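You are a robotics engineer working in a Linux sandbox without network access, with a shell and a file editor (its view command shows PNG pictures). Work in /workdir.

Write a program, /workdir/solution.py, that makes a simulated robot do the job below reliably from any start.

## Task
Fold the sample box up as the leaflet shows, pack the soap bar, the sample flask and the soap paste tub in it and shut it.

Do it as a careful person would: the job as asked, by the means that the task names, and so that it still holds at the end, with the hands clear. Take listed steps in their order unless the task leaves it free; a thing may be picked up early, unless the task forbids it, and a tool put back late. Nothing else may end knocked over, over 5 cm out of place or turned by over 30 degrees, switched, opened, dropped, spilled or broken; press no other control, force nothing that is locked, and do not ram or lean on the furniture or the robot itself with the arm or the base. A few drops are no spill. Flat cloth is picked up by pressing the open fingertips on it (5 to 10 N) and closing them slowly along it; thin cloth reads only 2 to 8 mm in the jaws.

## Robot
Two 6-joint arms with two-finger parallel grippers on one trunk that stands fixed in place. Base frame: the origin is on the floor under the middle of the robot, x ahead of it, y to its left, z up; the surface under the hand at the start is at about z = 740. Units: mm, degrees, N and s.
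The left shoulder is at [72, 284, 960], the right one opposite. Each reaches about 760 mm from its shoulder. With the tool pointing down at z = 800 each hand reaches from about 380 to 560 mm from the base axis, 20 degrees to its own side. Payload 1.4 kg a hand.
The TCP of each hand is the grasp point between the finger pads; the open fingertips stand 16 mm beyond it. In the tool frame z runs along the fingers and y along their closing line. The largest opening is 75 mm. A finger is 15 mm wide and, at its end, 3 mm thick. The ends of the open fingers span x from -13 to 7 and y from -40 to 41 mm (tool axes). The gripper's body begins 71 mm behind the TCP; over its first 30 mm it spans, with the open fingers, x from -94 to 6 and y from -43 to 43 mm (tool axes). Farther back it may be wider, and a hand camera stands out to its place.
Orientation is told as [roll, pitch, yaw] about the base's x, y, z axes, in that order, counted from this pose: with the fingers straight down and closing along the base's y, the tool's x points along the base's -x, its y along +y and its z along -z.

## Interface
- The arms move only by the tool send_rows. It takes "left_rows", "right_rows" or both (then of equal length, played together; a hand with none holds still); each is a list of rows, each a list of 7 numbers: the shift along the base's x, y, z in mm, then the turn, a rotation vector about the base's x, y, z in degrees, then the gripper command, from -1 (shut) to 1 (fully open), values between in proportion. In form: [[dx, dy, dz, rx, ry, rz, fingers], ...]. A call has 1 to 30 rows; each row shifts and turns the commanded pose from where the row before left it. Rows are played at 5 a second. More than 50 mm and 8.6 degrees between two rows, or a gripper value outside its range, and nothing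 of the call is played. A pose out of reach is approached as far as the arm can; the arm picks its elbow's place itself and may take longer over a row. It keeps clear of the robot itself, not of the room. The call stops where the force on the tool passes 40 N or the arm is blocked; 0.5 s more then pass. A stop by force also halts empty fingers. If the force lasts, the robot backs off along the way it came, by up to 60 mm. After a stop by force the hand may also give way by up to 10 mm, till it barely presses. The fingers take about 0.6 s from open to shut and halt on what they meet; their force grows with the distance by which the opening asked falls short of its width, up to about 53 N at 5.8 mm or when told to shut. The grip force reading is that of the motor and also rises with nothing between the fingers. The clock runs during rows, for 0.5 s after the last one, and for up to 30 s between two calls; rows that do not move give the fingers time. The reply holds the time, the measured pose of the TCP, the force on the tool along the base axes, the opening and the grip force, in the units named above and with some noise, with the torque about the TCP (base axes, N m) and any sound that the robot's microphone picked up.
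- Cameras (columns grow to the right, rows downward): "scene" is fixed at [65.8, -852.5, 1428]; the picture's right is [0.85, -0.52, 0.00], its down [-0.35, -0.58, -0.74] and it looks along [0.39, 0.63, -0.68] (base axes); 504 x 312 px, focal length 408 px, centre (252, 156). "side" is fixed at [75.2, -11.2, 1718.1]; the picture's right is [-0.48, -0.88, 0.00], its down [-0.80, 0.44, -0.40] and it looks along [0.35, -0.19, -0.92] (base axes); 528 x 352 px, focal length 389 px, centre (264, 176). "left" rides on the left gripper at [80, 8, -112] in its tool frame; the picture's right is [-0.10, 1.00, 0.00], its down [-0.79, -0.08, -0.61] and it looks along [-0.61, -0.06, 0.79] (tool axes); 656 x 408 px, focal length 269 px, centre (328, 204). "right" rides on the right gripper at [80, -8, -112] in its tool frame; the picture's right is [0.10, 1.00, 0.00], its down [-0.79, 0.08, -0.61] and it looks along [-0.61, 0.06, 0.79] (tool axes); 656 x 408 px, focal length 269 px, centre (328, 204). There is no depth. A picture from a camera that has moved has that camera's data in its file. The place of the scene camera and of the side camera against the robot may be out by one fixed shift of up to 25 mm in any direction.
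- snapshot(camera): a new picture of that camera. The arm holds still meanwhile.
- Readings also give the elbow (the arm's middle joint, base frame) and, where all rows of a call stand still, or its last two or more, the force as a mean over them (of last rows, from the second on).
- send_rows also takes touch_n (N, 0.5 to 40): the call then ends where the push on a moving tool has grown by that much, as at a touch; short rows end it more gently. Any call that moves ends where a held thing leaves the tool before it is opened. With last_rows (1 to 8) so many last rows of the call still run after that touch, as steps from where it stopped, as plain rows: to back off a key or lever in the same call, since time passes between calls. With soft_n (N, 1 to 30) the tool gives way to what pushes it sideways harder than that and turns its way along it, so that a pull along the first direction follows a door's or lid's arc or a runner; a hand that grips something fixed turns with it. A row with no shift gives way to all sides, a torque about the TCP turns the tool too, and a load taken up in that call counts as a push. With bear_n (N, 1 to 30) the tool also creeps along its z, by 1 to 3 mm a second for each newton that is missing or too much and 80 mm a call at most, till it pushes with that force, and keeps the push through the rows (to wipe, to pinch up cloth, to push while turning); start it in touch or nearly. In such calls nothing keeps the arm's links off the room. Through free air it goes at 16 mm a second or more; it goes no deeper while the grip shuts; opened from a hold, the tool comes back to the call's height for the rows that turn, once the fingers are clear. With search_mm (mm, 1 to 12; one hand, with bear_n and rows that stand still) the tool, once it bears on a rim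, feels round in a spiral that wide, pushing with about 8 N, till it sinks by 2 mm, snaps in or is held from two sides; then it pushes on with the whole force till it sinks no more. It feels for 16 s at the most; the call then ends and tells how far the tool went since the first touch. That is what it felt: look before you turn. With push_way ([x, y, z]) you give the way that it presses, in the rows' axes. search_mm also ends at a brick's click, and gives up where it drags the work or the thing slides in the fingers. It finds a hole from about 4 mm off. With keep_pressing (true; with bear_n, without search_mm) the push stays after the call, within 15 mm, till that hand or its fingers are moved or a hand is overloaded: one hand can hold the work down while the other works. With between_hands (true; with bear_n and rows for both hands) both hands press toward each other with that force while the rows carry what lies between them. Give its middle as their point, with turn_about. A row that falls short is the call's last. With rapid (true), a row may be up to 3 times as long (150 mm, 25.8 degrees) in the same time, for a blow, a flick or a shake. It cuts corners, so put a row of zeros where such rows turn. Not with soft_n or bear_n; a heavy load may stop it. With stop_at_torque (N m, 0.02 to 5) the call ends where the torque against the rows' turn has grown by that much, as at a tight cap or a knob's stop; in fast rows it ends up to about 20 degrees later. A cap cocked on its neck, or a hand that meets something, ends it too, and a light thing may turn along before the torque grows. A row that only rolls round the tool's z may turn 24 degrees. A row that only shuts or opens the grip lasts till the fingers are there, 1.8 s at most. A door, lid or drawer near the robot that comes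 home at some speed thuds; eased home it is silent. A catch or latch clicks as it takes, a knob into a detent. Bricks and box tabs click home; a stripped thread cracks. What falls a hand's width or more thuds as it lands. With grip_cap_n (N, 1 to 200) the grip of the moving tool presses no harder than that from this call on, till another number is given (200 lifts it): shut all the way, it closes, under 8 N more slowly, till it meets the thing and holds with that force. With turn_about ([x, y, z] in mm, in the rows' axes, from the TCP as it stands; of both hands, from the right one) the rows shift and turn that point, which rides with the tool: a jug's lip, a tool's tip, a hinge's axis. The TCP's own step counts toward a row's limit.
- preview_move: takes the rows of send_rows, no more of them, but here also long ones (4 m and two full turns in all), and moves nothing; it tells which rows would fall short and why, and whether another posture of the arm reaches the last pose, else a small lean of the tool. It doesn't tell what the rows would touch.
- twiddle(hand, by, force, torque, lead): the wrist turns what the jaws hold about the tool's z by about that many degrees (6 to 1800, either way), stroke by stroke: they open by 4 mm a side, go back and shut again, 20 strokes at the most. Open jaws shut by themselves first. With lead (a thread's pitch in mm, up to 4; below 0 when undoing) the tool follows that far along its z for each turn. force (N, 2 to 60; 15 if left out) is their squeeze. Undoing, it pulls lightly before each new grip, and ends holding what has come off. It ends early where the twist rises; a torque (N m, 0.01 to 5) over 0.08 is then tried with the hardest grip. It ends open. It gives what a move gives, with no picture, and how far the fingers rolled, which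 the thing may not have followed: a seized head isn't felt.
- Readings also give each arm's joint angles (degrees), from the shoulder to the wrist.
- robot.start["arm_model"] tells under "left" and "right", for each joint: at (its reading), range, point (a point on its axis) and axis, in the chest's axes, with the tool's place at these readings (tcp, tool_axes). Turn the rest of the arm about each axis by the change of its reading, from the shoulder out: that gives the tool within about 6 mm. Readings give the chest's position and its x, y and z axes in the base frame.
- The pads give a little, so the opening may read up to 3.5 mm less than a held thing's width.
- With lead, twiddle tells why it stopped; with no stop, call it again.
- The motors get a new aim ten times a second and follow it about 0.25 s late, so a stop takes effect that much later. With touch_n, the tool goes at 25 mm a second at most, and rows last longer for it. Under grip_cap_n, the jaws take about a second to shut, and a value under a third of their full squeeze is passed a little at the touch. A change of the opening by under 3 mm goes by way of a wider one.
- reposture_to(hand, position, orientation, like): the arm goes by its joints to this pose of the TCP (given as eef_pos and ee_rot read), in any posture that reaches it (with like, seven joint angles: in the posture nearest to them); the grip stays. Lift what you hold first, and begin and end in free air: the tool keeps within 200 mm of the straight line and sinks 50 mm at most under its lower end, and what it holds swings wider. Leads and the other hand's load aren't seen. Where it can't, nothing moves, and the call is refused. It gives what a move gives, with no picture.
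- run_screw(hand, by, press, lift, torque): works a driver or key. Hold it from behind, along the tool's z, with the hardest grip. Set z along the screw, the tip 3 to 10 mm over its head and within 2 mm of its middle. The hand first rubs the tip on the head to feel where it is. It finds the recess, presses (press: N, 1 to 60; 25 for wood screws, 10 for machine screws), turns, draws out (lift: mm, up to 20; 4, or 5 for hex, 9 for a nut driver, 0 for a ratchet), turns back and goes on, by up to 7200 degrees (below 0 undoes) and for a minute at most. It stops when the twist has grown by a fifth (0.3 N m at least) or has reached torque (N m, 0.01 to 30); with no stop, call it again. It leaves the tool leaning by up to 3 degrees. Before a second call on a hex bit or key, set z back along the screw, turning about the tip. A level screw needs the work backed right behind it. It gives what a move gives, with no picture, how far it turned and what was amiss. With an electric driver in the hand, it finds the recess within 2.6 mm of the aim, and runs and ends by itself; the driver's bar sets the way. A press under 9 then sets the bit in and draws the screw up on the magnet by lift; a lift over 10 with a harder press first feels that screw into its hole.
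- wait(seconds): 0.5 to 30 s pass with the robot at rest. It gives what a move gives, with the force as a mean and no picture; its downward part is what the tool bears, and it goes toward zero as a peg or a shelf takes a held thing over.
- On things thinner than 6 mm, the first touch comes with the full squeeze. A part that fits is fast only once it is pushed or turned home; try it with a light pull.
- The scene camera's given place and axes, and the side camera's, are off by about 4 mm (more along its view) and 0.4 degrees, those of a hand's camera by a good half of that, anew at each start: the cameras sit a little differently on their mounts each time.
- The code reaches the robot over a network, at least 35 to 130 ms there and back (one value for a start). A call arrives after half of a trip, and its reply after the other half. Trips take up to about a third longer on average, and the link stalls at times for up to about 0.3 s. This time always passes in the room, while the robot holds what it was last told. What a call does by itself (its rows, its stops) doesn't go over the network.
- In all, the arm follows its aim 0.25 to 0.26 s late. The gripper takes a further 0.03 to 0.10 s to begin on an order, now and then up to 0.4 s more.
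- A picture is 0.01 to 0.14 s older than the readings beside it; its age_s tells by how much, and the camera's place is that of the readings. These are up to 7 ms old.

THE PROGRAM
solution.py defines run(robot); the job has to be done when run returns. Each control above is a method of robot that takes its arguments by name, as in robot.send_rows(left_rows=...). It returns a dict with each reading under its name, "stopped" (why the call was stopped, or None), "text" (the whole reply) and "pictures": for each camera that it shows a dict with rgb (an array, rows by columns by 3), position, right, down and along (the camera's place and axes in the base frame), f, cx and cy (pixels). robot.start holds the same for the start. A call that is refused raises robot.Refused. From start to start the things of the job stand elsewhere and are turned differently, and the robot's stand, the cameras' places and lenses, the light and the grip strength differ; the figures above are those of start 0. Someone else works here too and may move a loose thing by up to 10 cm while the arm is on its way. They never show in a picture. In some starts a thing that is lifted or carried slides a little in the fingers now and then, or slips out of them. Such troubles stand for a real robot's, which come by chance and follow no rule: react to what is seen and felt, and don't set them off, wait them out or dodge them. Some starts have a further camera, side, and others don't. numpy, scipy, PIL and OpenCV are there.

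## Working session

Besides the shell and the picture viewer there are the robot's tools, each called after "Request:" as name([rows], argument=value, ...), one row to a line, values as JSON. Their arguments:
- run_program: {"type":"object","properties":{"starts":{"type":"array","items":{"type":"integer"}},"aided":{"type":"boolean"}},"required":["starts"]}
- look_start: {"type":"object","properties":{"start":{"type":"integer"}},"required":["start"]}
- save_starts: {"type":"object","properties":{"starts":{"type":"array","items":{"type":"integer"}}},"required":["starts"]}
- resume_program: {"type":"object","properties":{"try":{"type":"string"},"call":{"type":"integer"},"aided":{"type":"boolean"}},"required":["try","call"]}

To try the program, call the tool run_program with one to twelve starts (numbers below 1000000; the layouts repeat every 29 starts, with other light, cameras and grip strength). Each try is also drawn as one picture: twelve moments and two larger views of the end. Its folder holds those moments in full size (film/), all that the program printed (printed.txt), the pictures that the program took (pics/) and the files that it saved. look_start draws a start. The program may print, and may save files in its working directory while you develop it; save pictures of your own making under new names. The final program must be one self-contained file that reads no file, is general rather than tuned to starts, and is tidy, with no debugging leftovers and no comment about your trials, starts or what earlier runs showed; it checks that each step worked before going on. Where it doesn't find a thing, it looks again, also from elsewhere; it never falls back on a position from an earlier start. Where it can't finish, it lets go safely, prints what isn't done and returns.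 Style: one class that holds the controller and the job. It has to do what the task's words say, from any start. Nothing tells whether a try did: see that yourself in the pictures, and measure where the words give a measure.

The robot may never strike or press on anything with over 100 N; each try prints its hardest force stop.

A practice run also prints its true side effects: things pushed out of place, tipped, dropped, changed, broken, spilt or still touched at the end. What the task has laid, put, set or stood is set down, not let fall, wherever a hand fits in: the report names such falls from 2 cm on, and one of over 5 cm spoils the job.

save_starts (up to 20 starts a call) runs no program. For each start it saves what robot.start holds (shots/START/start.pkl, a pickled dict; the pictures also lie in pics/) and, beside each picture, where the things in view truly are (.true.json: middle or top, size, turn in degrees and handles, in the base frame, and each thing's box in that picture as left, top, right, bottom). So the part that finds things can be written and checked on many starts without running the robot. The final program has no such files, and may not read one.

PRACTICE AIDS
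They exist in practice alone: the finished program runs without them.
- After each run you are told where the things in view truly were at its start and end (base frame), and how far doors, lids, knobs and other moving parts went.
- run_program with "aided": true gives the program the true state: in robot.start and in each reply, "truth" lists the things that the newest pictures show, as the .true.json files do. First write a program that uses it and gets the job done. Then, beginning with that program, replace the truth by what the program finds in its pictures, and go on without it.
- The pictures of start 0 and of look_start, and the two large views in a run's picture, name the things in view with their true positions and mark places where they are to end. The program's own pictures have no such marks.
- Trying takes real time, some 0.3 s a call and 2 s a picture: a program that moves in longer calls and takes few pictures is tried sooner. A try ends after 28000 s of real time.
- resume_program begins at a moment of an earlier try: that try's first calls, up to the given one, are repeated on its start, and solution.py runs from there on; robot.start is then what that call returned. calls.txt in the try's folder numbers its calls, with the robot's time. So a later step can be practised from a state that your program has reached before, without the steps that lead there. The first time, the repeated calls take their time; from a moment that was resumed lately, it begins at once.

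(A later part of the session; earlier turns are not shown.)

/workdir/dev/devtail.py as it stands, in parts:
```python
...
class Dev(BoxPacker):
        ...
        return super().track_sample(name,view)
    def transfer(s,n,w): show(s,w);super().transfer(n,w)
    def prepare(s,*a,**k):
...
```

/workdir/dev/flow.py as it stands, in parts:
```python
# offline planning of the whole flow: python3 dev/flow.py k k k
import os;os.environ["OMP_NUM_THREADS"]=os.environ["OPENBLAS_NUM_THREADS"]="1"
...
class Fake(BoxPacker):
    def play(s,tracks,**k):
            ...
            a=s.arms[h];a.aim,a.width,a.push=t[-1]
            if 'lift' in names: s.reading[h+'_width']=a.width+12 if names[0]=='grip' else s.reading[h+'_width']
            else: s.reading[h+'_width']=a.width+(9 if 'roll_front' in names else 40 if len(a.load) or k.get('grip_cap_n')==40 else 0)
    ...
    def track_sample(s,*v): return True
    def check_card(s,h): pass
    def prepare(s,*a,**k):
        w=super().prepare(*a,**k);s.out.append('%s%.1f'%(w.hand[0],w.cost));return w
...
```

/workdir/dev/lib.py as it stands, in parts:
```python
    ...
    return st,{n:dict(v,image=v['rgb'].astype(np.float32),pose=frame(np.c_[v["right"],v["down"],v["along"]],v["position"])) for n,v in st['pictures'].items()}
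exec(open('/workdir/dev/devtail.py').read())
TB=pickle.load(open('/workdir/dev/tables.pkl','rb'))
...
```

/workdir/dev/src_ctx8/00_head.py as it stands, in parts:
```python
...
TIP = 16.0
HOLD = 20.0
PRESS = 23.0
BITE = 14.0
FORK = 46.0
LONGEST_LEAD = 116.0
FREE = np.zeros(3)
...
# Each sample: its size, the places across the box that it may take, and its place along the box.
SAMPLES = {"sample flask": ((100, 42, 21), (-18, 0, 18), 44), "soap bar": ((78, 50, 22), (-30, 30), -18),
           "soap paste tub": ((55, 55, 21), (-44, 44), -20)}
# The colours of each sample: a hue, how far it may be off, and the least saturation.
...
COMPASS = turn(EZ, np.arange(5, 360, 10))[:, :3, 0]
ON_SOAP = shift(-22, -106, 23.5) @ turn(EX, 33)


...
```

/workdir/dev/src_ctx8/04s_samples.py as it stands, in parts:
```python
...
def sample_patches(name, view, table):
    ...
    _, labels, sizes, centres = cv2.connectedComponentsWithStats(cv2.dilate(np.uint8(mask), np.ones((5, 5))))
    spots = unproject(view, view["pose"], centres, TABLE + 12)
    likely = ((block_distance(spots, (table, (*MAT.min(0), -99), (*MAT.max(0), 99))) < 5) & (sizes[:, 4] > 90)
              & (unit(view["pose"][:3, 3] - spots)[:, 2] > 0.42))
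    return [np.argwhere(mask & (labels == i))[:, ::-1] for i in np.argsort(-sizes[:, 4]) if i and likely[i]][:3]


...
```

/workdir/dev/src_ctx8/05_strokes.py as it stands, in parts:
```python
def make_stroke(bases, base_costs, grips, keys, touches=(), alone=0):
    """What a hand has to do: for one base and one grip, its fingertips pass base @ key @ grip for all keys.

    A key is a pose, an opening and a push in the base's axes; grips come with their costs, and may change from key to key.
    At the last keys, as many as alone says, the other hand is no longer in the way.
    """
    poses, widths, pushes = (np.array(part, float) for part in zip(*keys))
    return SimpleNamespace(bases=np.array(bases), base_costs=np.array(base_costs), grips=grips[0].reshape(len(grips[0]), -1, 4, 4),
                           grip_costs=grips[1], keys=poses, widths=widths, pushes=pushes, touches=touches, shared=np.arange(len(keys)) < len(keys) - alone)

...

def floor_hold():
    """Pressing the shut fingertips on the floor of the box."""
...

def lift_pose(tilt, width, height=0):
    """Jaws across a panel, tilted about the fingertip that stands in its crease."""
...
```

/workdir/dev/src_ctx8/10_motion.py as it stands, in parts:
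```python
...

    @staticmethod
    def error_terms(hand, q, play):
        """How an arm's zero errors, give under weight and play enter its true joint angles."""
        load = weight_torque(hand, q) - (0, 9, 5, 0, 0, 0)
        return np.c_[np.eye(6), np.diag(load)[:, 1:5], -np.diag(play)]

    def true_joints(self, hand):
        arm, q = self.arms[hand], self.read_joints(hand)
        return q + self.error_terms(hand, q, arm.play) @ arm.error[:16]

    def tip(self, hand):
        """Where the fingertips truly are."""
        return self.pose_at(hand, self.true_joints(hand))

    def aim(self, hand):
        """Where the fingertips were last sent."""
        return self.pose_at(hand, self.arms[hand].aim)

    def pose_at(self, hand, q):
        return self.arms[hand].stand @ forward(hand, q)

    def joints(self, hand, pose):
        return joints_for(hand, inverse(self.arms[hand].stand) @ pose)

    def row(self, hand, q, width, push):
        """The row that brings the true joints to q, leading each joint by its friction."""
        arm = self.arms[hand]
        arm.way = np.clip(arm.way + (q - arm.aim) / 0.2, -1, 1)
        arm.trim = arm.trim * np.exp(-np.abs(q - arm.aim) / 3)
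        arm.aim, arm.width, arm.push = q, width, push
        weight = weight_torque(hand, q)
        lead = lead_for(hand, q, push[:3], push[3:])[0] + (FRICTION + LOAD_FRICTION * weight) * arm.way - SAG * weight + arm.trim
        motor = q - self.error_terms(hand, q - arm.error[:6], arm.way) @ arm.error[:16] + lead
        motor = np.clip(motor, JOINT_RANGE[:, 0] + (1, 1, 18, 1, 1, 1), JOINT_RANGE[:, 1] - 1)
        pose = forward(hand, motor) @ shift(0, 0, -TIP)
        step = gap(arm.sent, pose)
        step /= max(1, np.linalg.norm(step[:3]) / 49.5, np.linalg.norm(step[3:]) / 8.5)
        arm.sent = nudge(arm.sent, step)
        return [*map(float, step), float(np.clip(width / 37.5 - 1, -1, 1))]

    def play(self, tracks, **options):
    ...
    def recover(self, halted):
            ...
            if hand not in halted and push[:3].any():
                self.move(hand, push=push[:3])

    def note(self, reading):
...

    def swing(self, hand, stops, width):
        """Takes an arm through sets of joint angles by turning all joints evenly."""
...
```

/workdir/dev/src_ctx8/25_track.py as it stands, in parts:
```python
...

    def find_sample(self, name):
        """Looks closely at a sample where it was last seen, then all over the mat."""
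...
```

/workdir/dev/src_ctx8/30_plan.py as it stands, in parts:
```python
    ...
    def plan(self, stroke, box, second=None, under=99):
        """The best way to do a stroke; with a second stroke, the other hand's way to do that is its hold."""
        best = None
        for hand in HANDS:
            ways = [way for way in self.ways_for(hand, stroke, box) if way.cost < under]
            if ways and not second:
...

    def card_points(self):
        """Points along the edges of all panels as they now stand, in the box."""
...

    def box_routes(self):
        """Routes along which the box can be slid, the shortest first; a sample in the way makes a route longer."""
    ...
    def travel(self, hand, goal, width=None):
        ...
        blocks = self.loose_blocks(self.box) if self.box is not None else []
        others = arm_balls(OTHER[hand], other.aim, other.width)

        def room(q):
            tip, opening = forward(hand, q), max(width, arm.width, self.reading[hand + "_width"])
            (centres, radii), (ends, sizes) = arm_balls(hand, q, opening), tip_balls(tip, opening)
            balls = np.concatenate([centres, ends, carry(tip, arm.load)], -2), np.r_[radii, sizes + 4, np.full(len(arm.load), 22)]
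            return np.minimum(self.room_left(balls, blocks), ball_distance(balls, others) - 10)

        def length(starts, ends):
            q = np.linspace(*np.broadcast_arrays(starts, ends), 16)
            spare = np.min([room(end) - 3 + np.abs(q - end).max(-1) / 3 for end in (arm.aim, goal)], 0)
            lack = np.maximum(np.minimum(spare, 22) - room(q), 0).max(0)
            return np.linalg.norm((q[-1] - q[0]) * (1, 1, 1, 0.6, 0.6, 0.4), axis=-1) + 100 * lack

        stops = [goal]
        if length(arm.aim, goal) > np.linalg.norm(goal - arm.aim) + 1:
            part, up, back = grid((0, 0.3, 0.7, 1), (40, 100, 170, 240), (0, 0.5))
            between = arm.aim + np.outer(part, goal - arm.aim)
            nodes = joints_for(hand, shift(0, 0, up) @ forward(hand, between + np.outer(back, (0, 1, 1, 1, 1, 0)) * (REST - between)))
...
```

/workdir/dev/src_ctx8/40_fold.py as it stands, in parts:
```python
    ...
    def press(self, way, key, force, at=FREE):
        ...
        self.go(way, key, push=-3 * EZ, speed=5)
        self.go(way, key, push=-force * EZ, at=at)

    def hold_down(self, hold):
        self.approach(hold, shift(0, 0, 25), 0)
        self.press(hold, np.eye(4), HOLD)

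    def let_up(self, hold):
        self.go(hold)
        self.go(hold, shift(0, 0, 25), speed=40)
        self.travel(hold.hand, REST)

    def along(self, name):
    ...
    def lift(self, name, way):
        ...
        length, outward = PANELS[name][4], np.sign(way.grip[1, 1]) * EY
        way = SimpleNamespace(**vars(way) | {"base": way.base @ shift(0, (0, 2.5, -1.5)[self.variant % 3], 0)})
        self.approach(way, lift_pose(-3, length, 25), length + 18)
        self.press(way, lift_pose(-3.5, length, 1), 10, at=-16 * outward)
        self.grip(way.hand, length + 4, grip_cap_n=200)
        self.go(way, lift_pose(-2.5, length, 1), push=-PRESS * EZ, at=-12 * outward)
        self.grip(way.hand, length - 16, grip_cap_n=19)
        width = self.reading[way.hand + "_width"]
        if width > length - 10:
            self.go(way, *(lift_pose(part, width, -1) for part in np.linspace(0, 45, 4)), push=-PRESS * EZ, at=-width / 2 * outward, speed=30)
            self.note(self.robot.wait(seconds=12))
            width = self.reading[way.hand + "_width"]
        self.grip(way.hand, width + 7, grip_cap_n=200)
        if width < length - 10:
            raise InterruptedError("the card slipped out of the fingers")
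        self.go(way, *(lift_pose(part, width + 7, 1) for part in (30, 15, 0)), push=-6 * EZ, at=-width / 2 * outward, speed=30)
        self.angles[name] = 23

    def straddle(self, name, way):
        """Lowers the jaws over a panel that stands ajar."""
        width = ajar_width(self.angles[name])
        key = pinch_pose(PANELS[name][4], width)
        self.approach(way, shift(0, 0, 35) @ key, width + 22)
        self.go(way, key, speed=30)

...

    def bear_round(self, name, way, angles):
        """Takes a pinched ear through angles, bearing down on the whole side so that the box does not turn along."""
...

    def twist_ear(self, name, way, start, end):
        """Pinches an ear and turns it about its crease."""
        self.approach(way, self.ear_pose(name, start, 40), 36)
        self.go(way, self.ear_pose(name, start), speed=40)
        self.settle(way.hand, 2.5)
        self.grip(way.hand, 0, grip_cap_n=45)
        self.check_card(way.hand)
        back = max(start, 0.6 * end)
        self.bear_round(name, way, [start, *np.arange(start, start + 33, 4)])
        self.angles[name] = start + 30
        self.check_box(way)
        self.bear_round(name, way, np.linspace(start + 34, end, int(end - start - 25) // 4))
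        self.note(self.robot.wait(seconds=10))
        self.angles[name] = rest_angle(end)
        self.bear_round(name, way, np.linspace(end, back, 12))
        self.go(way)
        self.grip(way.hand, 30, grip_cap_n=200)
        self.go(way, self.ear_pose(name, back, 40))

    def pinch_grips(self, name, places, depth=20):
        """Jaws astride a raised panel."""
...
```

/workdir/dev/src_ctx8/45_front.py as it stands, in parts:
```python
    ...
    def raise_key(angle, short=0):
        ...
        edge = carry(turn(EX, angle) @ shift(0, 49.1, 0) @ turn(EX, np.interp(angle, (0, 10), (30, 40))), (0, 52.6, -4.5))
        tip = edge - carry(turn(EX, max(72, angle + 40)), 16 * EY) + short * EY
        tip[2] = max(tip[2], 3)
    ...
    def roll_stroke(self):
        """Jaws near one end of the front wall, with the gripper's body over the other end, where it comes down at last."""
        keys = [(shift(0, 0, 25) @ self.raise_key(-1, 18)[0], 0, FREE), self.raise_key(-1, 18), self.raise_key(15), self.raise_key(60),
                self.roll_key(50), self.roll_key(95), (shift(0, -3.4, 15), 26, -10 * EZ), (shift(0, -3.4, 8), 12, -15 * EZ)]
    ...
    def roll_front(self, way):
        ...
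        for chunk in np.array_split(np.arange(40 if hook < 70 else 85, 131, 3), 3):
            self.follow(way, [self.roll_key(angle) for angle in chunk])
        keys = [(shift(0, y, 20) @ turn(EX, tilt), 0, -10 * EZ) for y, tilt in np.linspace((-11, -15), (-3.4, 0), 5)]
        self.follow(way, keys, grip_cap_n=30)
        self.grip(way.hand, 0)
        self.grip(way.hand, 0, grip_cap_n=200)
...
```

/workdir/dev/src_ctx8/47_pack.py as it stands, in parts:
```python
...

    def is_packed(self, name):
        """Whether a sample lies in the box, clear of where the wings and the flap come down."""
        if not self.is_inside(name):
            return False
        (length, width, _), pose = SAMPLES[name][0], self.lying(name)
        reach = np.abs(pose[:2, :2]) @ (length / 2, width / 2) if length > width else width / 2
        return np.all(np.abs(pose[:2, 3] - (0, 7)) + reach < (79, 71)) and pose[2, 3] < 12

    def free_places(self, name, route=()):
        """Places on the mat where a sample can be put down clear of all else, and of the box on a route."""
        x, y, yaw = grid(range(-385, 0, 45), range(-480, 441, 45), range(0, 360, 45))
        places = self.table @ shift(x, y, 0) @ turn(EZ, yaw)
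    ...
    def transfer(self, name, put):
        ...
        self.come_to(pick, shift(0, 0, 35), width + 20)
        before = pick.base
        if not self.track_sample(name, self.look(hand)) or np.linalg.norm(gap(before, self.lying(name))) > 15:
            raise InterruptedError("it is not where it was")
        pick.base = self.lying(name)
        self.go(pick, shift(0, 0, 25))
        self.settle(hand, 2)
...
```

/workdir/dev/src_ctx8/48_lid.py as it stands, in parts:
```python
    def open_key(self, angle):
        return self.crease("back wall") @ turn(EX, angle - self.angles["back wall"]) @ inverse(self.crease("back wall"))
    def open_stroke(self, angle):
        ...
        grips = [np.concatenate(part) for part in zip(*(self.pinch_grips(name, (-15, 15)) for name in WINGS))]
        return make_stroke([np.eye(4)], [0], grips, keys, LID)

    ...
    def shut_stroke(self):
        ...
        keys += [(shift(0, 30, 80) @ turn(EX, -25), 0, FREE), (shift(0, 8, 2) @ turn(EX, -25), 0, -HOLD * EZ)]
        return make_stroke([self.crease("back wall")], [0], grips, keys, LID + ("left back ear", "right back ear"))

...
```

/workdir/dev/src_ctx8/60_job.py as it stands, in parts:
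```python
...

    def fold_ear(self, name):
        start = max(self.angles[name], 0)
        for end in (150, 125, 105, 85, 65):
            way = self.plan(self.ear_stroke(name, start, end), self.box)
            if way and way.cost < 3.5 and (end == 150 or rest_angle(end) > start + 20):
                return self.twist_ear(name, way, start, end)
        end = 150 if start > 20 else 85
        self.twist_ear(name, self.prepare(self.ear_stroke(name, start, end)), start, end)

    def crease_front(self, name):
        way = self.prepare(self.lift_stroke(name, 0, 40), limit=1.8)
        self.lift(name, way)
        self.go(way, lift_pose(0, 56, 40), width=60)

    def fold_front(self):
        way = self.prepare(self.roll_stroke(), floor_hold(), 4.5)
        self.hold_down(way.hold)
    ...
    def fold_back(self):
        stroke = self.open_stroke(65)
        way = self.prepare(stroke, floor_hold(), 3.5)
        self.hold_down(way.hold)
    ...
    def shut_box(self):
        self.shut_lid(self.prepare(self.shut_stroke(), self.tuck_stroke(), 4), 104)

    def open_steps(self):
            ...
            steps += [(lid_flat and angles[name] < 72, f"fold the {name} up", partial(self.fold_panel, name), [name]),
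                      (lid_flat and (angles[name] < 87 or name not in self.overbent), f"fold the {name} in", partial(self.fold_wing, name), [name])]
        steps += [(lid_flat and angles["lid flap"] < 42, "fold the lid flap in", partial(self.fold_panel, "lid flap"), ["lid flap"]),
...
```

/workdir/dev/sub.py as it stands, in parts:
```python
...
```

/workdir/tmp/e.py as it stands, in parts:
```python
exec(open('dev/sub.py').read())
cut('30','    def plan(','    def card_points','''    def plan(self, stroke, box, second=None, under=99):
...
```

```bash
cd /workdir; cat > tmp/e1.py <<'E'
exec(open('dev/sub.py').read())
# lift
cut('40','        way = SimpleNamespace(**vars(way) | {"base"','    def straddle','''        way = SimpleNamespace(**vars(way) | {"base": way.base @ shift(0, (0, 2.5, -1.5)[self.variant % 3], 0)})

        def held():
            return self.reading[way.hand + "_gripper_force"] > 8 and self.reading[way.hand + "_width"] > length - 16

        self.approach(way, lift_pose(-3, length, 25), length + 18)
        self.press(way, lift_pose(-3, length, 1), 10, at=-16 * outward)
        self.grip(way.hand, length + 4, grip_cap_n=200)
        sink = np.clip(self.reached(way)[2, 3] - 2, -8, 0)
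        self.go(way, lift_pose(-2, length, sink + 1), push=-PRESS * EZ, at=-12 * outward)
        self.grip(way.hand, length - 22, grip_cap_n=(19, 16, 22, 16)[self.variant % 4])
        width = self.reading[way.hand + "_width"]
        if held():
            self.go(way, *(lift_pose(part, width, sink - 1) for part in np.linspace(0, 45, 4)), push=-PRESS * EZ, at=-width / 2 * outward, speed=30)
            self.note(self.robot.wait(seconds=12))
        lifted, width = held(), self.reading[way.hand + "_width"]
        self.grip(way.hand, width + 7, grip_cap_n=200)
        if not lifted:
            raise InterruptedError("the card slipped out of the fingers")
        self.go(way, *(lift_pose(part, width + 7, 1) for part in (30, 15, 0)), push=-6 * EZ, at=-width / 2 * outward, speed=30)
        self.angles[name] = 23

''')
sub('40','''        self.go(way, key, push=-force * EZ, at=at)

    def hold_down(self, hold):
        self.approach(hold, shift(0, 0, 25), 0)
        self.press(hold, np.eye(4), HOLD)

    def let_up(self, hold):
        self.go(hold)
        self.go(hold, shift(0, 0, 25), speed=40)
        self.travel(hold.hand, REST)
''','''        if not self.bear(way.hand, -force * EZ, at):
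            raise InterruptedError("the arm could not press there")

    def hold_down(self, hold, force=HOLD):
        self.approach(hold, shift(0, 0, 25), 0)
        self.press(hold, np.eye(4), force)
''')
sub('10','''                self.move(hand, push=push[:3])
''','''                self.bear(hand, push[:3])
''')
sub('10','''    def swing(self''','''    def bear(self, hand, push, at=FREE):
        """Builds a push up on the spot, in two calls, since a long command that moves nothing counts as a blocked arm."""
        return all(self.move(hand, push=part * push, at=at) for part in (0.6, 1))

    def swing(self''')
# travel
cut('30','        others = arm_balls(OTHER','        stops = [goal]','''        others = arm_balls(OTHER[hand], other.aim, other.width)

        def room(q):
            """The room to each thing that is there."""
            tip, opening = forward(hand, q), max(width, arm.width, self.reading[hand + "_width"])
            (centres, radii), (ends, sizes) = arm_balls(hand, q, opening), tip_balls(tip, opening)
            centres = carry(arm.stand, np.concatenate([centres, ends, carry(tip, arm.load)], -2))
            balls = centres, np.r_[radii, sizes + 4, np.full(len(arm.load), 22)]
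            return np.stack([ball_distance(balls, others) - 10, (centres[..., 2] - balls[1]).min(-1) - TABLE,
                             *(clearance(balls, [block]) for block in BODY + self.room + blocks)], -1)

        def length(starts, ends):
            q = np.linspace(*np.broadcast_arrays(starts, ends), 20)
            spare = np.min([room(end) - 3 + np.abs(q - end).max(-1, keepdims=True) / 3 for end in (arm.aim, goal)], 0)
            lack = np.maximum(np.minimum(spare, 22) - room(q), 0).max((0, -1))
            return np.linalg.norm((q[-1] - q[0]) * (1, 1, 1, 0.6, 0.6, 0.4), axis=-1) + 100 * lack

''')
# sweep
sub('05','def make_stroke(bases, base_costs, grips, keys, touches=(), alone=0):','def make_stroke(bases, base_costs, grips, keys, touches=(), alone=0, sweep=(FREE,)):')
sub('05','''is no longer in the way.
''','''is no longer in the way. The card passes the points of the sweep.
''')
sub('05','pushes=pushes, touches=touches, shared=','pushes=pushes, touches=touches, sweep=np.array(sweep),\n                           shared=')
sub('30','''        best = None
        for hand in HANDS:
''','''        if clearance((carry(box, stroke.sweep), 0), BODY + self.room) < 4:
            return None
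        best = None
        for hand in HANDS:
''')
cut('30','    def card_points','    def box_routes','''    def card_points(self, names=PANELS, changes=()):
        """Points along the edges of panels, in the box, as they now stand or with some angles changed."""
        poses = folded(self.angles | dict(changes))
        x, y = grid((-1, -0.5, 0, 0.5, 1), (0.4, 1))
        return np.concatenate([carry(poses[name] @ flat_crease(name), np.c_[x, y, 0 * x] * (*PANELS[name][3:], 0)) for name in names])

''')
sub('48','''    def open_key(self''','''    def lid_sweep(self):
        return np.concatenate([self.card_points(LID[1:], {"back wall": angle}) for angle in np.linspace(self.angles["back wall"], 90, 9)[1:]])

    def open_key(self''')
sub('48','grips, keys, LID)','grips, keys, LID, sweep=self.lid_sweep())')
sub('48','LID + ("left back ear", "right back ear"))','LID + ("left back ear", "right back ear"), sweep=self.lid_sweep())')
# ears
cut('05','def floor_hold','def lift_pose','''def hold_stroke(places=(0, 35), force=HOLD):
    """Pressing the shut fingertips on flat card, at one of some places along the box."""
    x, y = grid((-45, 0, 45), places)
    grips, costs = stick_grips((0, 20, 40, 55), range(0, 360, 60))
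    return make_stroke(shift(x, y, CARD), (x / 100) ** 2, (on_corner(grips), costs), [(np.eye(4), 0, -force * EZ)])


''')
sub('60','self.roll_stroke(), floor_hold()','self.roll_stroke(), hold_stroke()')
sub('60','stroke, floor_hold()','stroke, hold_stroke()')
cut('60','    def fold_ear','    def crease_front','''    def fold_ear(self, name):
        start, hold = max(self.angles[name], 0), hold_stroke((-45, 35, 105, 180, 250), STEADY)
        for end in (150, 125, 105, 85, 65):
            way = self.plan(self.ear_stroke(name, start, end), self.box, hold, 5)
            if way and (end == 150 or rest_angle(end) > start + 20):
                break
        else:
            end = 150 if start > 20 else 85
            way = self.prepare(self.ear_stroke(name, start, end), hold, 3.5)
        self.hold_down(way.hold, STEADY)
        self.twist_ear(name, way, start, end)

''')
sub('00','HOLD = 20.0\n','HOLD = 20.0\nSTEADY = 12.0\n')
cut('40','    def bear_round','    def pinch_grips','''    def twist_ear(self, name, way, start, end):
        """Pinches an ear and turns it about its crease."""
        self.approach(way, self.ear_pose(name, start, 40), 36)
        self.go(way, self.ear_pose(name, start), speed=40)
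        self.settle(way.hand, 2.5)
        self.grip(way.hand, 0, grip_cap_n=45)
        self.check_card(way.hand)
        back = max(start, 0.6 * end)
        self.follow(way, [(self.ear_pose(name, angle), 0, -4 * EZ) for angle in np.linspace(start, end, int(end - start) // 4)])
        self.note(self.robot.wait(seconds=10))
        self.angles[name] = rest_angle(end)
        self.follow(way, [(self.ear_pose(name, angle), 0, -4 * EZ) for angle in np.linspace(end, back, 12)])
        self.go(way)
        self.grip(way.hand, 30, grip_cap_n=200)
        self.go(way, self.ear_pose(name, back, 40))

''')
# roll
sub('45','16 * EY) + short * EY','16 * EY) + (short - np.interp(angle, (0, 16), (6, 0))) * EY')
s=open('src/45_front.py').read().replace('raise_key(-1, 18)','raise_key(-1, 24)');open('src/45_front.py','w').write(s)
sub('45','''            self.follow(way, [self.roll_key(angle) for angle in chunk])
''','''            self.follow(way, [self.roll_key(angle) for angle in chunk])
            if chunk[0] < 50 and (self.aim(way.hand) - self.tip(way.hand))[2, 3] > 13:
                raise InterruptedError("the front wall did not come up")
''')
sub('60','angles[name] < 87 or','angles[name] < 90 or')
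E
python3 tmp/e1.py; grep -h -B3 -A1 "held thing left" runs/085_start{0,11,18,2,23,3,4}/log.txt | grep -v stop | sed 's/  */ /g' | cut -c1-120 | head -40; W=150 dev/st 085_start3 10 12| grep -n "roll\|w5[5-9]\|w4[5-9]"
```

```text
321 977.4 L aim[ 65 -89 66] e[ 1.6 9.9 -0.2] F[-6 -4 -2] w57.7 g0 Lfe=88 fw=80 iw=57 wt=7
322 980.8 L aim[ 65 -74 50] e[ 0. 12.3 -6.8] F[ 1 -1 6] w57.0 g2 Lfe=89 box(312 -58 741 y140 t0) fw=88 iw=78 wt=11
323 983.4 L aim[ 65 -68 36] e[ -0.8 5.8 -15.7] F[-4 -2 2] w47.9 g1 Lfe=90 Rfe=90 fw=90 iw=112
327 989.8 R aim[ 2 39 5] e[-0.6 4. -2.2] F[-1 1 20] w0.0 g40 iw=119 wt=21
--
321 885.5 L aim[ 65 -78 22] e[ 3.6 -2.3 -7.8] F[-6 -3 3] w13.2 g18 fw=91 iw=124 wt=48
322 886.3 L aim[ 65 -78 22] e[ 3.8 -4.1 -8. ] F[-6 -3 1] w8.6 g52 Ls=88 Rs=88 iw=123 wt=56
323 887.3 L aim[ 65 -78 22] e[ 5.9 -2.7 -9. ] F[-4 -2 1] w13.9 g7 iw=122 wt=50
327 893.8 R aim[ 6 28 8] e[ 1.2 4. -3.7] F[ 0 -1 17] w0.2 g36 
--
317 853.1 R aim[-45 -89 66] e[-0.9 10.3 6.1] F[ 6 -3 0] w57.7 g0 Rfe=89 fw=86 iw=40 wt=7
318 856.5 R aim[-45 -74 50] e[ 0.3 13.2 -1.6] F[0 0 6] w56.7 g1 Lfe=92 Rfe=91 fw=91 iw=66 wt=13
319 859.6 R aim[-45 -68 36] e[ 1.2 7.3 -12.2] F[ 0 -1 6] w48.3 g1 Lfe=90 Rfe=90 Rs=83 fw=90 iw=110 wt=12
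323 866.4 L aim[-2 34 5] e[-1.7 2.8 -2.5] F[ 1 -1 15] w0.1 g43 Ls=86 Rs=86 box(356 50 741 y25 t0) iw=121 wt=19
--
431 1086.7 L aim[ 45 -89 66] e[ 1.1 12.1 2.9] F[-1 -7 0] w57.3 g0 Lfe=91 Rfe=91 Rs=81 box(345 234 741 y151 t0) fw=91 iw=
432 1089.5 L aim[ 45 -74 50] e[ 0.8 9.4 -1.4] F[ 0 -3 4] w56.7 g0 Lfe=99 Rfe=97 iw=64 wt=14
433 1092.6 L aim[ 45 -68 36] e[ 0.6 3.5 -8.6] F[-1 -3 3] w47.1 g7 Lfe=90 Rfe=90 Rs=82 fw=90 iw=107 wt=11
--
449 1141.0 L aim[ 45 -89 66] e[ 3.9 12.2 4.8] F[-2 -6 -1] w57.6 g0 Rfe=89 Rs=83 fw=85 iw=45 wt=8
450 1143.8 L aim[ 45 -74 50] e[ 3.1 13.2 1.9] F[ 0 -1 3] w57.4 g1 Lfe=91 Rfe=91 fw=91 iw=62 wt=11
451 1146.9 L aim[ 45 -68 36] e[ 0.5 6.2 -9.6] F[-1 -4 2] w48.0 g1 Lfe=90 Rfe=90 fw=90 iw=106
--
430 1125.7 L aim[-43 34 6] e[ 0. 2.1 -1.9] F[ 1 -2 15] w0.0 g40 fw=90
430 1125.7 R aim[-61 -75 15] e[0. 0. 0.] F[1 0 0] w13.5 g5 
431 1127.2 R aim[-65 -77 10] e[3.3 2.9 5.1] F[-7 -6 2] w13.6 g3 iw=121 wt=51
435 1132.0 L aim[-43 34 6] e[-0.4 1.7 -2.3] F[ 0 -1 14] w0.0 g40 
--
290 845.9 R aim[-45 -78 22] e[ 4.1 1. -7.4] F[-1 0 6] w8.1 g54 Ls=88 Rs=88 iw=123 wt=57
291 847.2 R aim[-45 -78 22] e[ 6. 2.3 -9.9] F[-3 1 4] w12.9 g5 fw=90 iw=121 wt=52
292 849.1 R aim[-45 -77 10] e[5.6 3.3 1.1] F[-5 0 2] w13.4 g3 
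296 854.0 L aim[-5 31 3] e[-2.6 1.3 -4.2] F[ 0 0 17] w0.0 g40 box(397 -111 741 y-7 t0)
75:== STEP 12 roll the front wall over
107:420  R[-65 -89 66] e[1.8 11. 7.6] F[-4 -5 1] w58.3 g0 fw=91 iw=34 wt=4
108:421  R[-65 -74 50] e[2.5 10.3 1.3] F[-3 -3 4] w57.9 g1 Lfe=92 Rfe=92 iw=61 wt=12
109:422  R[-65 -68 36] e[2.6 2.1 -13.1] F[-2 -3 4] w48.4 g1 Lfe=90 Rfe=90 fw=90 iw=114
```

```bash
cd /workdir; grep -h "\-74 *50\]" runs/085_start*/log.txt | sed 's/  */ /g' | cut -c1-120; grep -n "STEP" runs/085_start3/log.txt | head -14 | tr '\n' ' '
```

```text
322 980.8 L aim[ 65 -74 50] e[ 0. 12.3 -6.8] F[ 1 -1 6] w57.0 g2 Lfe=89 box(312 -58 741 y140 t0) fw=88 iw=78 wt=11
353 943.4 R aim[-65 -74 50] e[-2.6 10.1 -2.1] F[ 0 -1 5] w57.2 g1 Lfe=92 Rfe=92 fw=91 iw=64 wt=14
317 877.5 L aim[ 65 -74 50] e[ 0.4 8. -6. ] F[-3 -3 5] w57.6 g0 Lfe=92 Rfe=92 iw=75 wt=14
319 879.3 R aim[-65 -74 50] e[-1.9 12.5 0.3] F[ 3 -3 3] w57.6 g0 Lfe=92 Rfe=92 box(368 21 741 y45 t0) fw=91 iw=61 wt=13
318 856.5 R aim[-45 -74 50] e[ 0.3 13.2 -1.6] F[0 0 6] w56.7 g1 Lfe=92 Rfe=91 fw=91 iw=66 wt=13
432 1089.5 L aim[ 45 -74 50] e[ 0.8 9.4 -1.4] F[ 0 -3 4] w56.7 g0 Lfe=99 Rfe=97 iw=64 wt=14
450 1143.8 L aim[ 45 -74 50] e[ 3.1 13.2 1.9] F[ 0 -1 3] w57.4 g1 Lfe=91 Rfe=91 fw=91 iw=62 wt=11
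303 806.2 R aim[ 65 -74 50] e[-1.7 14.2 23.7] F[-2 -7 12] w56.6 g0 Lfe=93 Rfe=93 box(359 230 741 y-20 t0) fw=91 iw=28 wt
421 1110.7 R aim[-65 -74 50] e[ 2.5 10.3 1.3] F[-3 -3 4] w57.9 g1 Lfe=92 Rfe=92 iw=61 wt=12
285 835.4 R aim[-45 -74 50] e[2. 8.6 2. ] F[ 0 -1 6] w57.2 g2 Lfe=91 Rfe=91 fw=91 iw=58 wt=13
77:== STEP 1 fold the right side up 111:== STEP 2 fold the left side up 145:== STEP 3 fold the left front ear in 170:== STEP 4 fold the right front ear in 224:== STEP 5 fold the right front ear in 253:== STEP 6 fold the left back ear in 281:== STEP 7 fold the right back ear in 309:== STEP 8 crease the inner wall 359:== STEP 9 roll the front wall over 424:== STEP 10 fold the left side up 489:== STEP 11 fold the right side up 515:== STEP 12 roll the front wall over 597:== STEP 13 fold the left back ear in 626:== STEP 14 fold the left lid wing up 
```

```bash
cd /workdir; cat > tmp/e2.py <<'E'
exec(open('dev/sub.py').read())
sub('45','(self.aim(way.hand) - self.tip(way.hand))[2, 3] > 13:\n                raise InterruptedError("the front wall did not come up")','(self.tip(way.hand) - self.aim(way.hand))[2, 3] > 13:\n                raise InterruptedError("the inner wall did not roll")')
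sub('00','ON_SOAP = shift(-22, -106, 23.5) @ turn(EX, 33)\n','')
sub('00','FORK = 46.0\n','FORK, WIDE_FORK = 46.0, 74.0\nTUCK = 110.0\n')
sub('00','(-30, 30), -18)','(-33, 33), -18)')
sub('00','(-44, 44), -20)','(-44, 44, -40, 40), -20)')
cut('48','    @staticmethod\n    def lid_key',None,'''    @staticmethod
    def lid_key(angle, sprung):
        """A key with the shut fingers behind the lid, which stands at an angle to the table.

        A lid that has sprung open is met near its crease, so that the back wall comes up with it.
        """
        wall = min(angle, np.interp(angle, (100, 157), (50, 90)) if sprung else 90)
        inset = np.interp(angle, (90, 140, 157), (135, 100, 75) if sprung else (40, 60, 75))
        lid = turn(EX, wall) @ shift(0, 49, 0) @ turn(EX, angle - wall)
        tip = carry(lid, (0, 153, -3.5)) - carry(turn(EX, max(70, angle)), inset * EY)
        push = carry(turn(EX, np.interp(angle, (20, 60, 100, 160), (70, 70, 100, 170))), np.interp(angle, (60, 135), (1.5, 2.2)) * EZ)
        return shift(*tip[:2], max(tip[2], 4)) @ turn(EX, -35), 0, push

    def lid_keys(self):
        """The keys that push the lid up and over, and those that take it on down once the other hand has left the box."""
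        _, y, z = self.edge("lid")
        first = min(np.degrees(np.arctan2(z, y - 81.5)) - 2, 75)
        return [[self.lid_key(angle, self.angles["lid"] > 25) for angle in angles] for angles in (np.linspace(first, 126, 49), range(127, 158))]

    @staticmethod
    def tuck_key(lid, flap, force=0, width=WIDE_FORK):
        """A key with one fingertip on the flap and the other on the lid."""
        edge = shift(0, 0, 49) @ turn(EX, lid) @ shift(0, 152.9, 0)
        front = carry(edge @ turn(EX, flap), (0, 27, -CARD / 2))
        tilt = lid - 180 + np.degrees(np.arcsin((carry(inverse(edge), front)[2] + CARD / 2) / width))
        return shift(*front) @ turn(EX, tilt) @ shift(0, width / 2, 0), width, (0, force, -1.5)

    def soap_key(self):
        return shift(22 * np.sign(self.lying("soap bar")[0, 3]), -106, 23.5) @ turn(EX, 33)

    def shut_stroke(self):
        lean, yaw = grid(range(-30, 31, 15), range(0, 181, 30))
        grips = turn(EY, lean) @ turn(EZ, yaw) @ DOWN, (lean / 30) ** 2
        up, down = self.lid_keys()
        keys = [(shift(0, 30, 10) @ up[0][0], 0, FREE), *up[::16], down[-1],
                (shift(0, 30, 80) @ turn(EX, -25), 0, FREE), (shift(0, 8, 2) @ turn(EX, -25), 0, -HOLD * EZ)]
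        return make_stroke([self.crease("back wall")], [0], grips, keys, LID + EARS[2:], sweep=self.lid_sweep())

    def tuck_stroke(self):
        keys = [(shift(0, 0, 45) @ self.soap_key(), 0, FREE), (self.soap_key(), 0, -14 * EZ),
                (shift(0, -10, 25) @ self.tuck_key(157, 60, 0, FORK)[0], FORK, FREE), self.tuck_key(157, 60, 0, FORK),
                self.tuck_key(170, TUCK, 6, FORK), self.tuck_key(160, TUCK, 8), (shift(0, -146 + FORK / 2, 52), FORK, -8 * EZ),
                (shift(0, -146 + FORK / 2, 85), FORK, FREE)]
        return make_stroke([self.crease("back wall")], [0], jaw_grips(), keys, LID + FRONT + tuple(SAMPLES), 3)

    def lower_lid(self, way, fork):
        """Pushes the lid over while the other hand holds the box down, and lets that hand take it over."""
        up, down = self.lid_keys()
        self.approach(fork, shift(0, 0, 45) @ self.soap_key(), 0)
        self.press(fork, self.soap_key(), 14)
        self.come_to(way, shift(0, 30, 10) @ up[0][0], 0)
        self.go(way, up[0][0])
        self.follow(way, up)
        self.go(fork)
        self.go(fork, shift(0, -30, 45) @ self.soap_key())
        self.angles.update({"back wall": 90, "lid": 36})
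        self.travel(fork.hand, REST)
        self.follow(way, down)
        self.settle(way.hand, 2.5)
        first = self.tuck_key(157, self.angles["lid flap"], 0, FORK)[0]
        self.angles["lid"] = 67
        self.come_to(fork, shift(0, -10, 25) @ first, FORK)
        self.go(fork, shift(0, 0, 12) @ first)
        self.settle(fork.hand, 2)
        self.go(fork, first, push=-1.5 * EZ, speed=20)
        self.go(way, shift(0, 15, 15) @ down[-1][0])

    def back_up_box(self, way):
        """Stands the shut fingers on the mat behind the back wall; gives how far the box can still go back."""
        stand = turn(EX, -25)
        stand = shift(0, 2.5 - tip_corner(stand @ way.grip, -EY)[1], -CARD / 2 - tip_corner(stand @ way.grip, -EZ)[2]) @ stand
        self.go(way, shift(0, 15, 80) @ stand, shift(0, 6, 20) @ stand)
        self.press(way, stand, HOLD)
        return np.clip(tip_corner(self.reached(way) @ way.grip, -EY)[1] - CARD / 2, 0, 6)

    def tuck_flap(self, fork, force):
        """Bends the flap in with the flat of a finger and leads it past the front wall; comes back where it doesn't go in."""
        bend = [self.tuck_key(*part) for part in np.linspace((157, self.angles["lid flap"], 0), (160, TUCK, force), 24)]
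        lower = [self.tuck_key(lid, TUCK, force) for lid in np.linspace(160, 170, 20)]
        self.follow(fork, bend)
        level = shift(0, 0, (bend[-1][0] - self.reached(fork))[2, 3])
        self.follow(fork, [(level @ key, *rest) for key, *rest in lower])
        tucked = (self.reached(fork) - lower[-1][0])[2, 3] < 5.5
        if not tucked:
            self.follow(fork, (bend + lower)[::-1])
        return tucked

    def shut_lid(self, way):
        fork, widths = way.hold, np.linspace(FORK, WIDE_FORK, 8)
        self.lower_lid(way, fork)
        fork.base = fork.base @ shift(0, self.back_up_box(way), 0)
        self.follow(fork, [self.tuck_key(157, self.angles["lid flap"], 0, width) for width in widths])
        if any(self.tuck_flap(fork, force) for force in (7.5, 9, 10)):
            self.follow(fork, [self.tuck_key(170, TUCK, width / 10, width) for width in widths[::-1]])
            self.go(fork, shift(0, -158 + FORK / 2, 57), push=-2 * EZ, speed=15)
            for force in range(2, 14):
                self.go(fork, shift(0, -152 + FORK / 2, 52), push=-force * EZ, speed=15)
                if carry(self.reached(fork), FORK / 2 * EY)[2] < 49.5:
                    break
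            self.note(self.robot.wait(seconds=20))
            self.angles.update({"back wall": 88, "lid": 92, "lid flap": 88})
        self.go(fork)
        self.go(fork, shift(0, 0, 33) @ self.reached(fork), speed=30)
        self.go(way)
        self.go(way, shift(0, 25, 70) @ self.reached(way))

''')
sub('60','self.tuck_stroke(), 4), 104)','self.tuck_stroke(), 4))')
# packing
cut('47','        before = pick.base\n','        self.go(pick, shift(0, 0, 25))','''        self.check_sample(name, self.look(hand))
        pick.base = self.lying(name)
''')
sub('25','''    def find_sample(self''','''    def check_sample(self, name, view):
        """Sets a sample's place right across the line of sight; it must still be near where it was."""
        pose, share = self.sight_sample(name, view)
        step, ray = gap(self.items[name], pose), unit((pose - view["pose"])[:3, 3])
        step[:3] -= ray * (step[:3] @ ray)
        if share < 0.2 or np.linalg.norm(step) > 14:
            raise InterruptedError("it is not where it was")
        self.items[name] = nudge(self.items[name], step * (1, 1, 0, 1, 1, 1))

    def find_sample(self''')
sub('04s','''              & (unit(view["pose"][:3, 3] - spots)[:, 2] > 0.42))''','''              & (unit(rays)[:, 2] > np.where(np.linalg.norm(rays, axis=1) < 240, 0.15, 0.42)))''')
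sub('04s','''TABLE + 12)
    likely''','''TABLE + 12)
    rays = view["pose"][:3, 3] - spots
    likely''')
cut('47','    def is_packed','    def free_places','''    def is_packed(self, name):
        """Whether a sample lies in the box, clear of where the wings and the flap come down, and leaves room for the others."""
        if not self.is_inside(name):
            return False
        (length, width, _), pose = SAMPLES[name][0], self.lying(name)
        reach = np.abs(pose[:2, :2]) @ (length / 2, width / 2) if length > width else width / 2
        off = np.abs(carry(self.slots(name)[0] - pose, np.outer((-0.5, 0.5), (length - width) * EX))[..., :2]).max((1, 2)).min()
        in_way = off > 8 and any(self.slots(other)[1].min() > 4 for other in SAMPLES if not self.is_inside(other))
        return np.all(np.abs(pose[:2, 3] - (0, 7)) + reach < (79, 71)) and pose[2, 3] < 12 and not in_way

''')
sub('dev/devtail.py','''    def transfer(s''','''    def check_sample(s,name,view):
        P,q=s.sight_sample(name,view);t=carry(getattr(s,'off',np.eye(4)),s.T[name]['centre']) if name in s.T else 0;b=s.items[name]
        try: super().check_sample(name,view)
        finally: s.p('  chks',name,'%.2f'%q,*(x[:3,3]-t for x in (b,P,s.items[name])))
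    def transfer(s''')
sub('dev/flow.py','''    def check_card(s,h): pass''','''    def check_card(s,h): pass
    def check_sample(s,*a): pass''')
sub('dev/flow.py',"s.reading[h+'_width']=a.width+12 if names[0]=='grip' else s.reading[h+'_width']","s.reading[h+'_gripper_force']=19;s.reading[h+'_width']=a.width+18 if names[0]=='grip' else s.reading[h+'_width']")
E
python3 tmp/e2.py; grep -n "^def tip_corner" -B1 -A3 src/05*; git diff --stat 2>/dev/null | tail -1; (python3 dev/flow.py > tmp/flow.txt 2>&1 &) ; sleep 200; cat tmp/flow.txt
```

```text
34-
35:def tip_corner(pose, direction):
36-    """The corner of the shut fingertips that stands out farthest in a direction."""
37-    return pose[..., :3, 3] + (pose[..., :3, :3] * (np.clip(5 * (direction @ pose[..., :3, :3]), -1, 1) * (5.5, 3, 0))[..., None, :]).sum(-1)
38-
0 (0) 58s | Rs r0.8 | Ls >(-235,0,10) l2.2 | Lfe | Rfe | Lbe | Rbe | iw r3.5 | fold_front r2.3 | Lw >(-215,0,10) l1.4 | Lw l1.4 | Rw l0.9 | Rw l0.9 | flap l0.3 | fold_back >(-255,-60,20) r3.5 | ask r0.2 | bar r2.2 | bar r-0.1 | tub r1.0 | shut_box l1.8
1 (46) 53s | Ls l0.6 | Rs l1.1 | Lfe | Rfe | Rfe | Lbe r0.9 >(-235,-120,10) r2.4 | Lbe | Rbe | Rbe >(-255,-120,0) r2.8 | iw r4.1 | fold_front >(-295,-120,-10) r3.2 | Lw >(-215,-210,20) l1.9 | Lw l1.9 | Rw >(-235,-210,10) l0.9 | Rw l0.9 | flap >(-315,-270,-20) l1.8 | fold_back >(-295,-240,-10) r6.9 | ask r0.2 | bar r3.8 | bar r0.1 | tub l1.9 | shut_box l2.0
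2 (90) 75s | Rs l1.1 | Ls >(-275,0,0) l1.5 | Lfe >(-295,-30,0) r3.2 | Lfe | Lfe >(-315,-30,-10) r1.3 | Rfe >(-335,-60,-10) l2.9 | Rfe | Lbe l0.6 >(-355,-150,-10) r3.1 | Lbe | Lbe >(-355,-180,-10) r2.4 | Rbe | Rbe >(-355,-150,-10) l3.4 | iw l1.1 >(-335,-150,90) l3.5 | fold_front >(-355,-120,60) l4.0 | Lw >(-215,-120,90) l3.4 | Lw >(-195,-120,90) l0.9 | Rw >(-295,-270,60) r4.6 | Rw l0.8 >(-275,-300,60) r3.2 | flap >(-235,-330,40) l0.6 | fold_back >(-335,-210,70) l4.8 | ask l0.3 | bar l0.7 | tub l2.0 | shut_box r3.3
3 (0) 24s | Rs l1.3 | Ls l1.7 | Lfe | Lfe | Rfe >(-335,30,10) l3.6 | Rfe >(-355,0,10) l3.5 | Lbe | Rbe | iw >(-315,60,-10) l3.5 | fold_front >(-355,0,-20) r3.9 | Lw >(-375,0,-20) l1.8 | Lw l1.8 | Rw l1.3 | Rw l1.3 | flap l0.4 | fold_back l2.9 | ask l1.3 | bar l0.7 | tub r2.0 | shut_box >(-355,-60,-10) l3.8
4 (0) 43s | Rs r1.4 | Ls r2.2 | Lfe | Rfe | Lbe | Rbe >(-335,0,-10) l2.9 | Rbe | Rbe | iw r3.5 | fold_front r2.5 | Lw >(-375,-90,-20) r3.1 | Lw r3.1 | Rw >(-375,-120,-20) r2.1 | Rw r2.1 | flap l0.3 | fold_back >(-375,-180,-10) r3.7 | ask r1.0 | bar r0.5 | tub r1.0 | shut_box l1.8
5 (0) 25s | Ls r5.8 | Rs >(-315,-30,0) r2.4 | Lfe | Rfe | Lbe | Rbe | Rbe | iw r2.2 | fold_front r2.6 | Lw >(-235,-30,20) l1.3 | Lw l1.3 | Rw l1.3 | Rw l1.3 | flap l0.7 | fold_back >(-295,-30,-20) l4.5 | ask r0.2 | bar r0.5 | tub r1.9 | tub r-0.4 | shut_box l2.2
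6 (46) 53s | Rs l0.3 | Ls >(-295,-90,-10) l1.0 | Lfe | Rfe >(-315,-60,0) l1.3 | Rfe | Lbe | Lbe | Rbe | Rbe | iw r4.1 | fold_front >(-355,-60,0) r4.5 | Lw >(-295,-150,-10) l1.5 | Lw l1.5 | Rw l0.3 | Rw l0.3 | flap >(-315,-150,-20) l0.4 | fold_back >(-375,0,-40) l4.6 | ask l5.5 | ask r1.2 | bar r1.8 | tub r5.6 | tub l0.8 | shut_box l1.9
7 (46) 36s | Rs l0.3 | Ls >(-295,-60,10) l1.0 | Lfe | Rfe | Rfe | Lbe | Lbe | Rbe | Rbe | iw >(-375,-30,-10) r3.5 | fold_front >(-355,-30,-10) r2.6 | Lw >(-255,-150,10) l3.3 | Lw >(-235,-150,20) l1.9 | Rw l2.5 | Rw l2.5 | flap >(-215,-180,0) l1.6 | fold_back >(-315,-150,-10) r6.7 | ask r1.7 | bar r0.7 | tub r1.1 | shut_box l2.0
```

```bash
cd /workdir; sleep 420; tail -n +9 tmp/flow.txt | sed 's/>([-0-9,]*)/>/g' | cut -c1-520
```

```text
8 (44) 69s | Rs l1.1 | Ls > l2.2 | Lfe | Lfe > r2.0 | Rfe | Rfe | Lbe r0.7 > l4.6 | Lbe r-0.8 > r3.2 | Rbe | Rbe > l3.1 | iw r0.2 > r3.5 | fold_front r3.4 | Lw > l1.9 | Lw l1.9 | Rw > l0.9 | Rw l0.9 | flap > l1.1 | fold_back > r5.7 | ask r1.8 | bar r0.5 | tub l4.6 | tub r-0.0 | shut_box l2.4
9 (45) 50s | Rs l0.4 | Ls > l0.9 | Lfe | Rfe | Rfe | Lbe | Lbe | Rbe | iw r3.8 | fold_front > r4.4 | Lw > l0.8 | Lw l0.8 | Rw l0.4 | Rw l0.4 | flap l0.4 | fold_back > l4.6 | ask r5.4 | ask r-0.2 | bar r0.7 | tub r4.7 | tub l0.8 | shut_box l3.8
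10 (0) 40s | Rs l0.4 | Ls l1.2 | Lfe | Rfe | Rfe | Lbe > l2.3 | Lbe | Rbe | iw > l3.5 | fold_front > r5.3 LEE-7(lock_front) LEE-7(swing) | Lw l1.6 | Lw l1.6 | Rw l0.8 | Rw l0.8 | flap l0.4 | fold_back l3.8 | ask r0.6 | ask l0.6 | bar l0.5 | tub r1.3 | tub l1.0 | shut_box > l4.2
11 (46) 54s | Rs l0.4 | Ls l1.0 | Lfe | Rfe | Rfe | Lbe | Lbe | Rbe | iw r0.2 > r3.5 | fold_front > l3.2 | Lw > r2.1 | Lw r2.1 | Rw > r3.3 | Rw > r1.1 | flap > r3.6 | fold_back > l3.5 | ask l5.6 | ask l1.6 | bar r6.7 | bar l3.2 | bar l0.2 | tub l3.5 | tub l0.8 | shut_box r2.5
12 (90) 72s | Rs l0.4 | Ls > l0.4 | Lfe | Lfe | Lfe > r3.6 | Rfe | Rfe | Lbe l0.6 > r3.7 | Lbe | Lbe > r1.3 | Rbe | Rbe > l2.3 | iw l1.6 l0.3 > l3.5 | fold_front > l4.3 | Lw > l2.6 | Lw l2.6 | Rw > l4.3 | Rw l1.1 > r3.6 | flap l2.7 > l1.1 | fold_back > l4.0 | ask l0.2 | bar l1.4 | tub l1.1 | shut_box r3.2
13 (46) 43s | Rs l0.3 | Ls > l1.3 | Lfe | Rfe | Rfe | Lbe | Lbe | Rbe | Rbe | iw > r3.5 | fold_front > r2.8 | Lw > l2.4 | Lw l2.4 | Rw l0.4 | Rw l0.4 | flap > l2.7 | fold_back > r5.6 | ask r0.2 | bar r2.6 | tub r3.7 | tub r0.1 | shut_box l2.0
14 (45) 36s | Rs l0.3 | Ls l0.4 | Lfe | Rfe | Rfe | Lbe | Lbe | Rbe | Rbe > l1.4 | iw > r3.5 | fold_front > r4.4 | Lw > l3.5 | Lw > l2.5 | Rw l0.3 | Rw l0.3 | flap > l1.1 | fold_back > l4.7 | ask l5.1 | ask l0.3 | bar r2.0 | bar r-0.1 | tub r1.1 | shut_box l1.7
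15 (46) 40s | Rs l0.3 | Ls > l0.8 | Lfe | Rfe | Rfe | Lbe > r2.3 | Lbe > r3.1 | Rbe | Rbe | iw > r3.5 | fold_front > r4.8 | Lw > l4.4 | Lw > l1.2 | Rw l0.4 | Rw l0.4 | flap > l2.7 | fold_back > l3.3 | ask r3.0 | ask r1.0 | bar r0.5 | tub l2.2 | shut_box > l2.9
16 (45) 42s | Rs l0.3 | Ls > l1.0 | Lfe | Rfe | Rfe | Lbe | Lbe | Rbe | Rbe | iw > r3.5 | fold_front > r2.6 | Lw > l3.8 | Lw > l1.9 | Rw l2.3 | Rw l2.3 | flap > l1.5 | fold_back > r6.1 | ask r1.4 | bar l4.6 | bar r0.5 | tub r1.1 | shut_box l2.4
17 (2) 29s | Rs l1.4 | Ls > l1.8 | Lfe | Lfe | Rfe > r1.1 | Rfe | Lbe | Rbe | iw > l3.5 | fold_front > r4.6 LEE-1(lock_front) LEE0(swing) | Lw l1.0 | Lw l1.0 | Rw l1.0 | Rw l1.0 | flap l0.4 | fold_back l3.3 | ask r1.1 | ask l0.3 | bar l0.7 | tub l2.4 | shut_box > l4.4
18 (44) 34s | Ls l0.3 | Rs l0.5 | Lfe | Rfe > l3.3 | Rfe | Rfe | Lbe | Rbe | iw > r3.5 | fold_front > r4.7 | Lw > l3.6 | Lw > l0.9 | Rw l0.4 | Rw l0.4 | flap l0.4 | fold_back > l4.2 | ask r1.3 | bar r0.7 | tub r3.3 | shut_box l1.8
19 (45) 45s | Rs l0.4 | Ls l0.8 | Lfe | Rfe | Rfe | Lbe | Lbe | Rbe | iw > r3.5 | fold_front r1.0 > l3.4 | Lw > r2.1 | Lw r2.1 | Rw > r3.2 | Rw > r0.8 | flap > r3.8 | fold_back > r4.6 | ask FAIL no arm can get at it
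20 (46) 43s | Ls l0.3 | Rs l0.3 | Lfe | Rfe | Rfe | Lbe | Rbe | Rbe > l3.2 | iw > r3.5 | fold_front > l3.2 | Lw > r2.7 | Lw r2.7 | Rw > r1.8 | Rw r1.8 | flap > r3.7 | fold_back > l3.8 | ask l5.0 | ask l0.1 | bar r1.7 | bar l1.3 | tub r2.5 | shut_box r1.2
21 (45) 46s | Rs l0.3 | Ls > l1.0 | Lfe | Rfe | Rfe > r1.5 | Lbe | Lbe | Rbe | Rbe | iw r4.1 | fold_front > r4.4 | Lw > l1.0 | Lw l1.0 | Rw l0.3 | Rw l0.3 | flap > l1.1 | fold_back > l4.2 | ask r1.5 | bar r0.7 | tub r1.5 | shut_box l1.9
22 (44) 50s | Ls l0.6 | Rs > l0.3 | Lfe | Rfe | Rfe | Lbe > r3.0 | Lbe > r3.2 | Rbe | iw r3.8 | fold_front > r4.2 | Lw > l3.4 | Lw r1.0 > l1.9 | Rw l0.5 | Rw l0.5 | flap > l1.8 | fold_back > r4.9 | ask r0.2 | bar r0.7 | tub r1.0 | shut_box l2.5
23 (90) 59s | Rs l0.6 | Ls > l0.6 | Lfe | Lfe > r2.2 | Rfe | Rfe | Lbe > r3.3 | Lbe l0.6 > r0.8 | Rbe | iw l0.6 > l3.8 | fold_front > l4.2 | Lw > l3.7 | Lw > l1.3 | Rw > r3.0 | Rw r3.0 | flap > l1.1 | fold_back > l4.3 | ask l0.9 | bar l0.7 | tub l1.1 | shut_box r3.3
24 (45) 51s | Rs l0.3 | Ls > l0.8 | Lfe | Rfe | Rfe | Lbe > r2.8 | Lbe | Rbe | Rbe > l2.0 | iw r4.1 | fold_front > r4.2 | Lw > l2.7 | Lw l2.7 | Rw l0.3 | Rw l0.3 | flap r2.7 > l1.3 | fold_back > r6.2 | ask r0.2 | bar r0.5 | tub r2.2 | shut_box l2.6
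```

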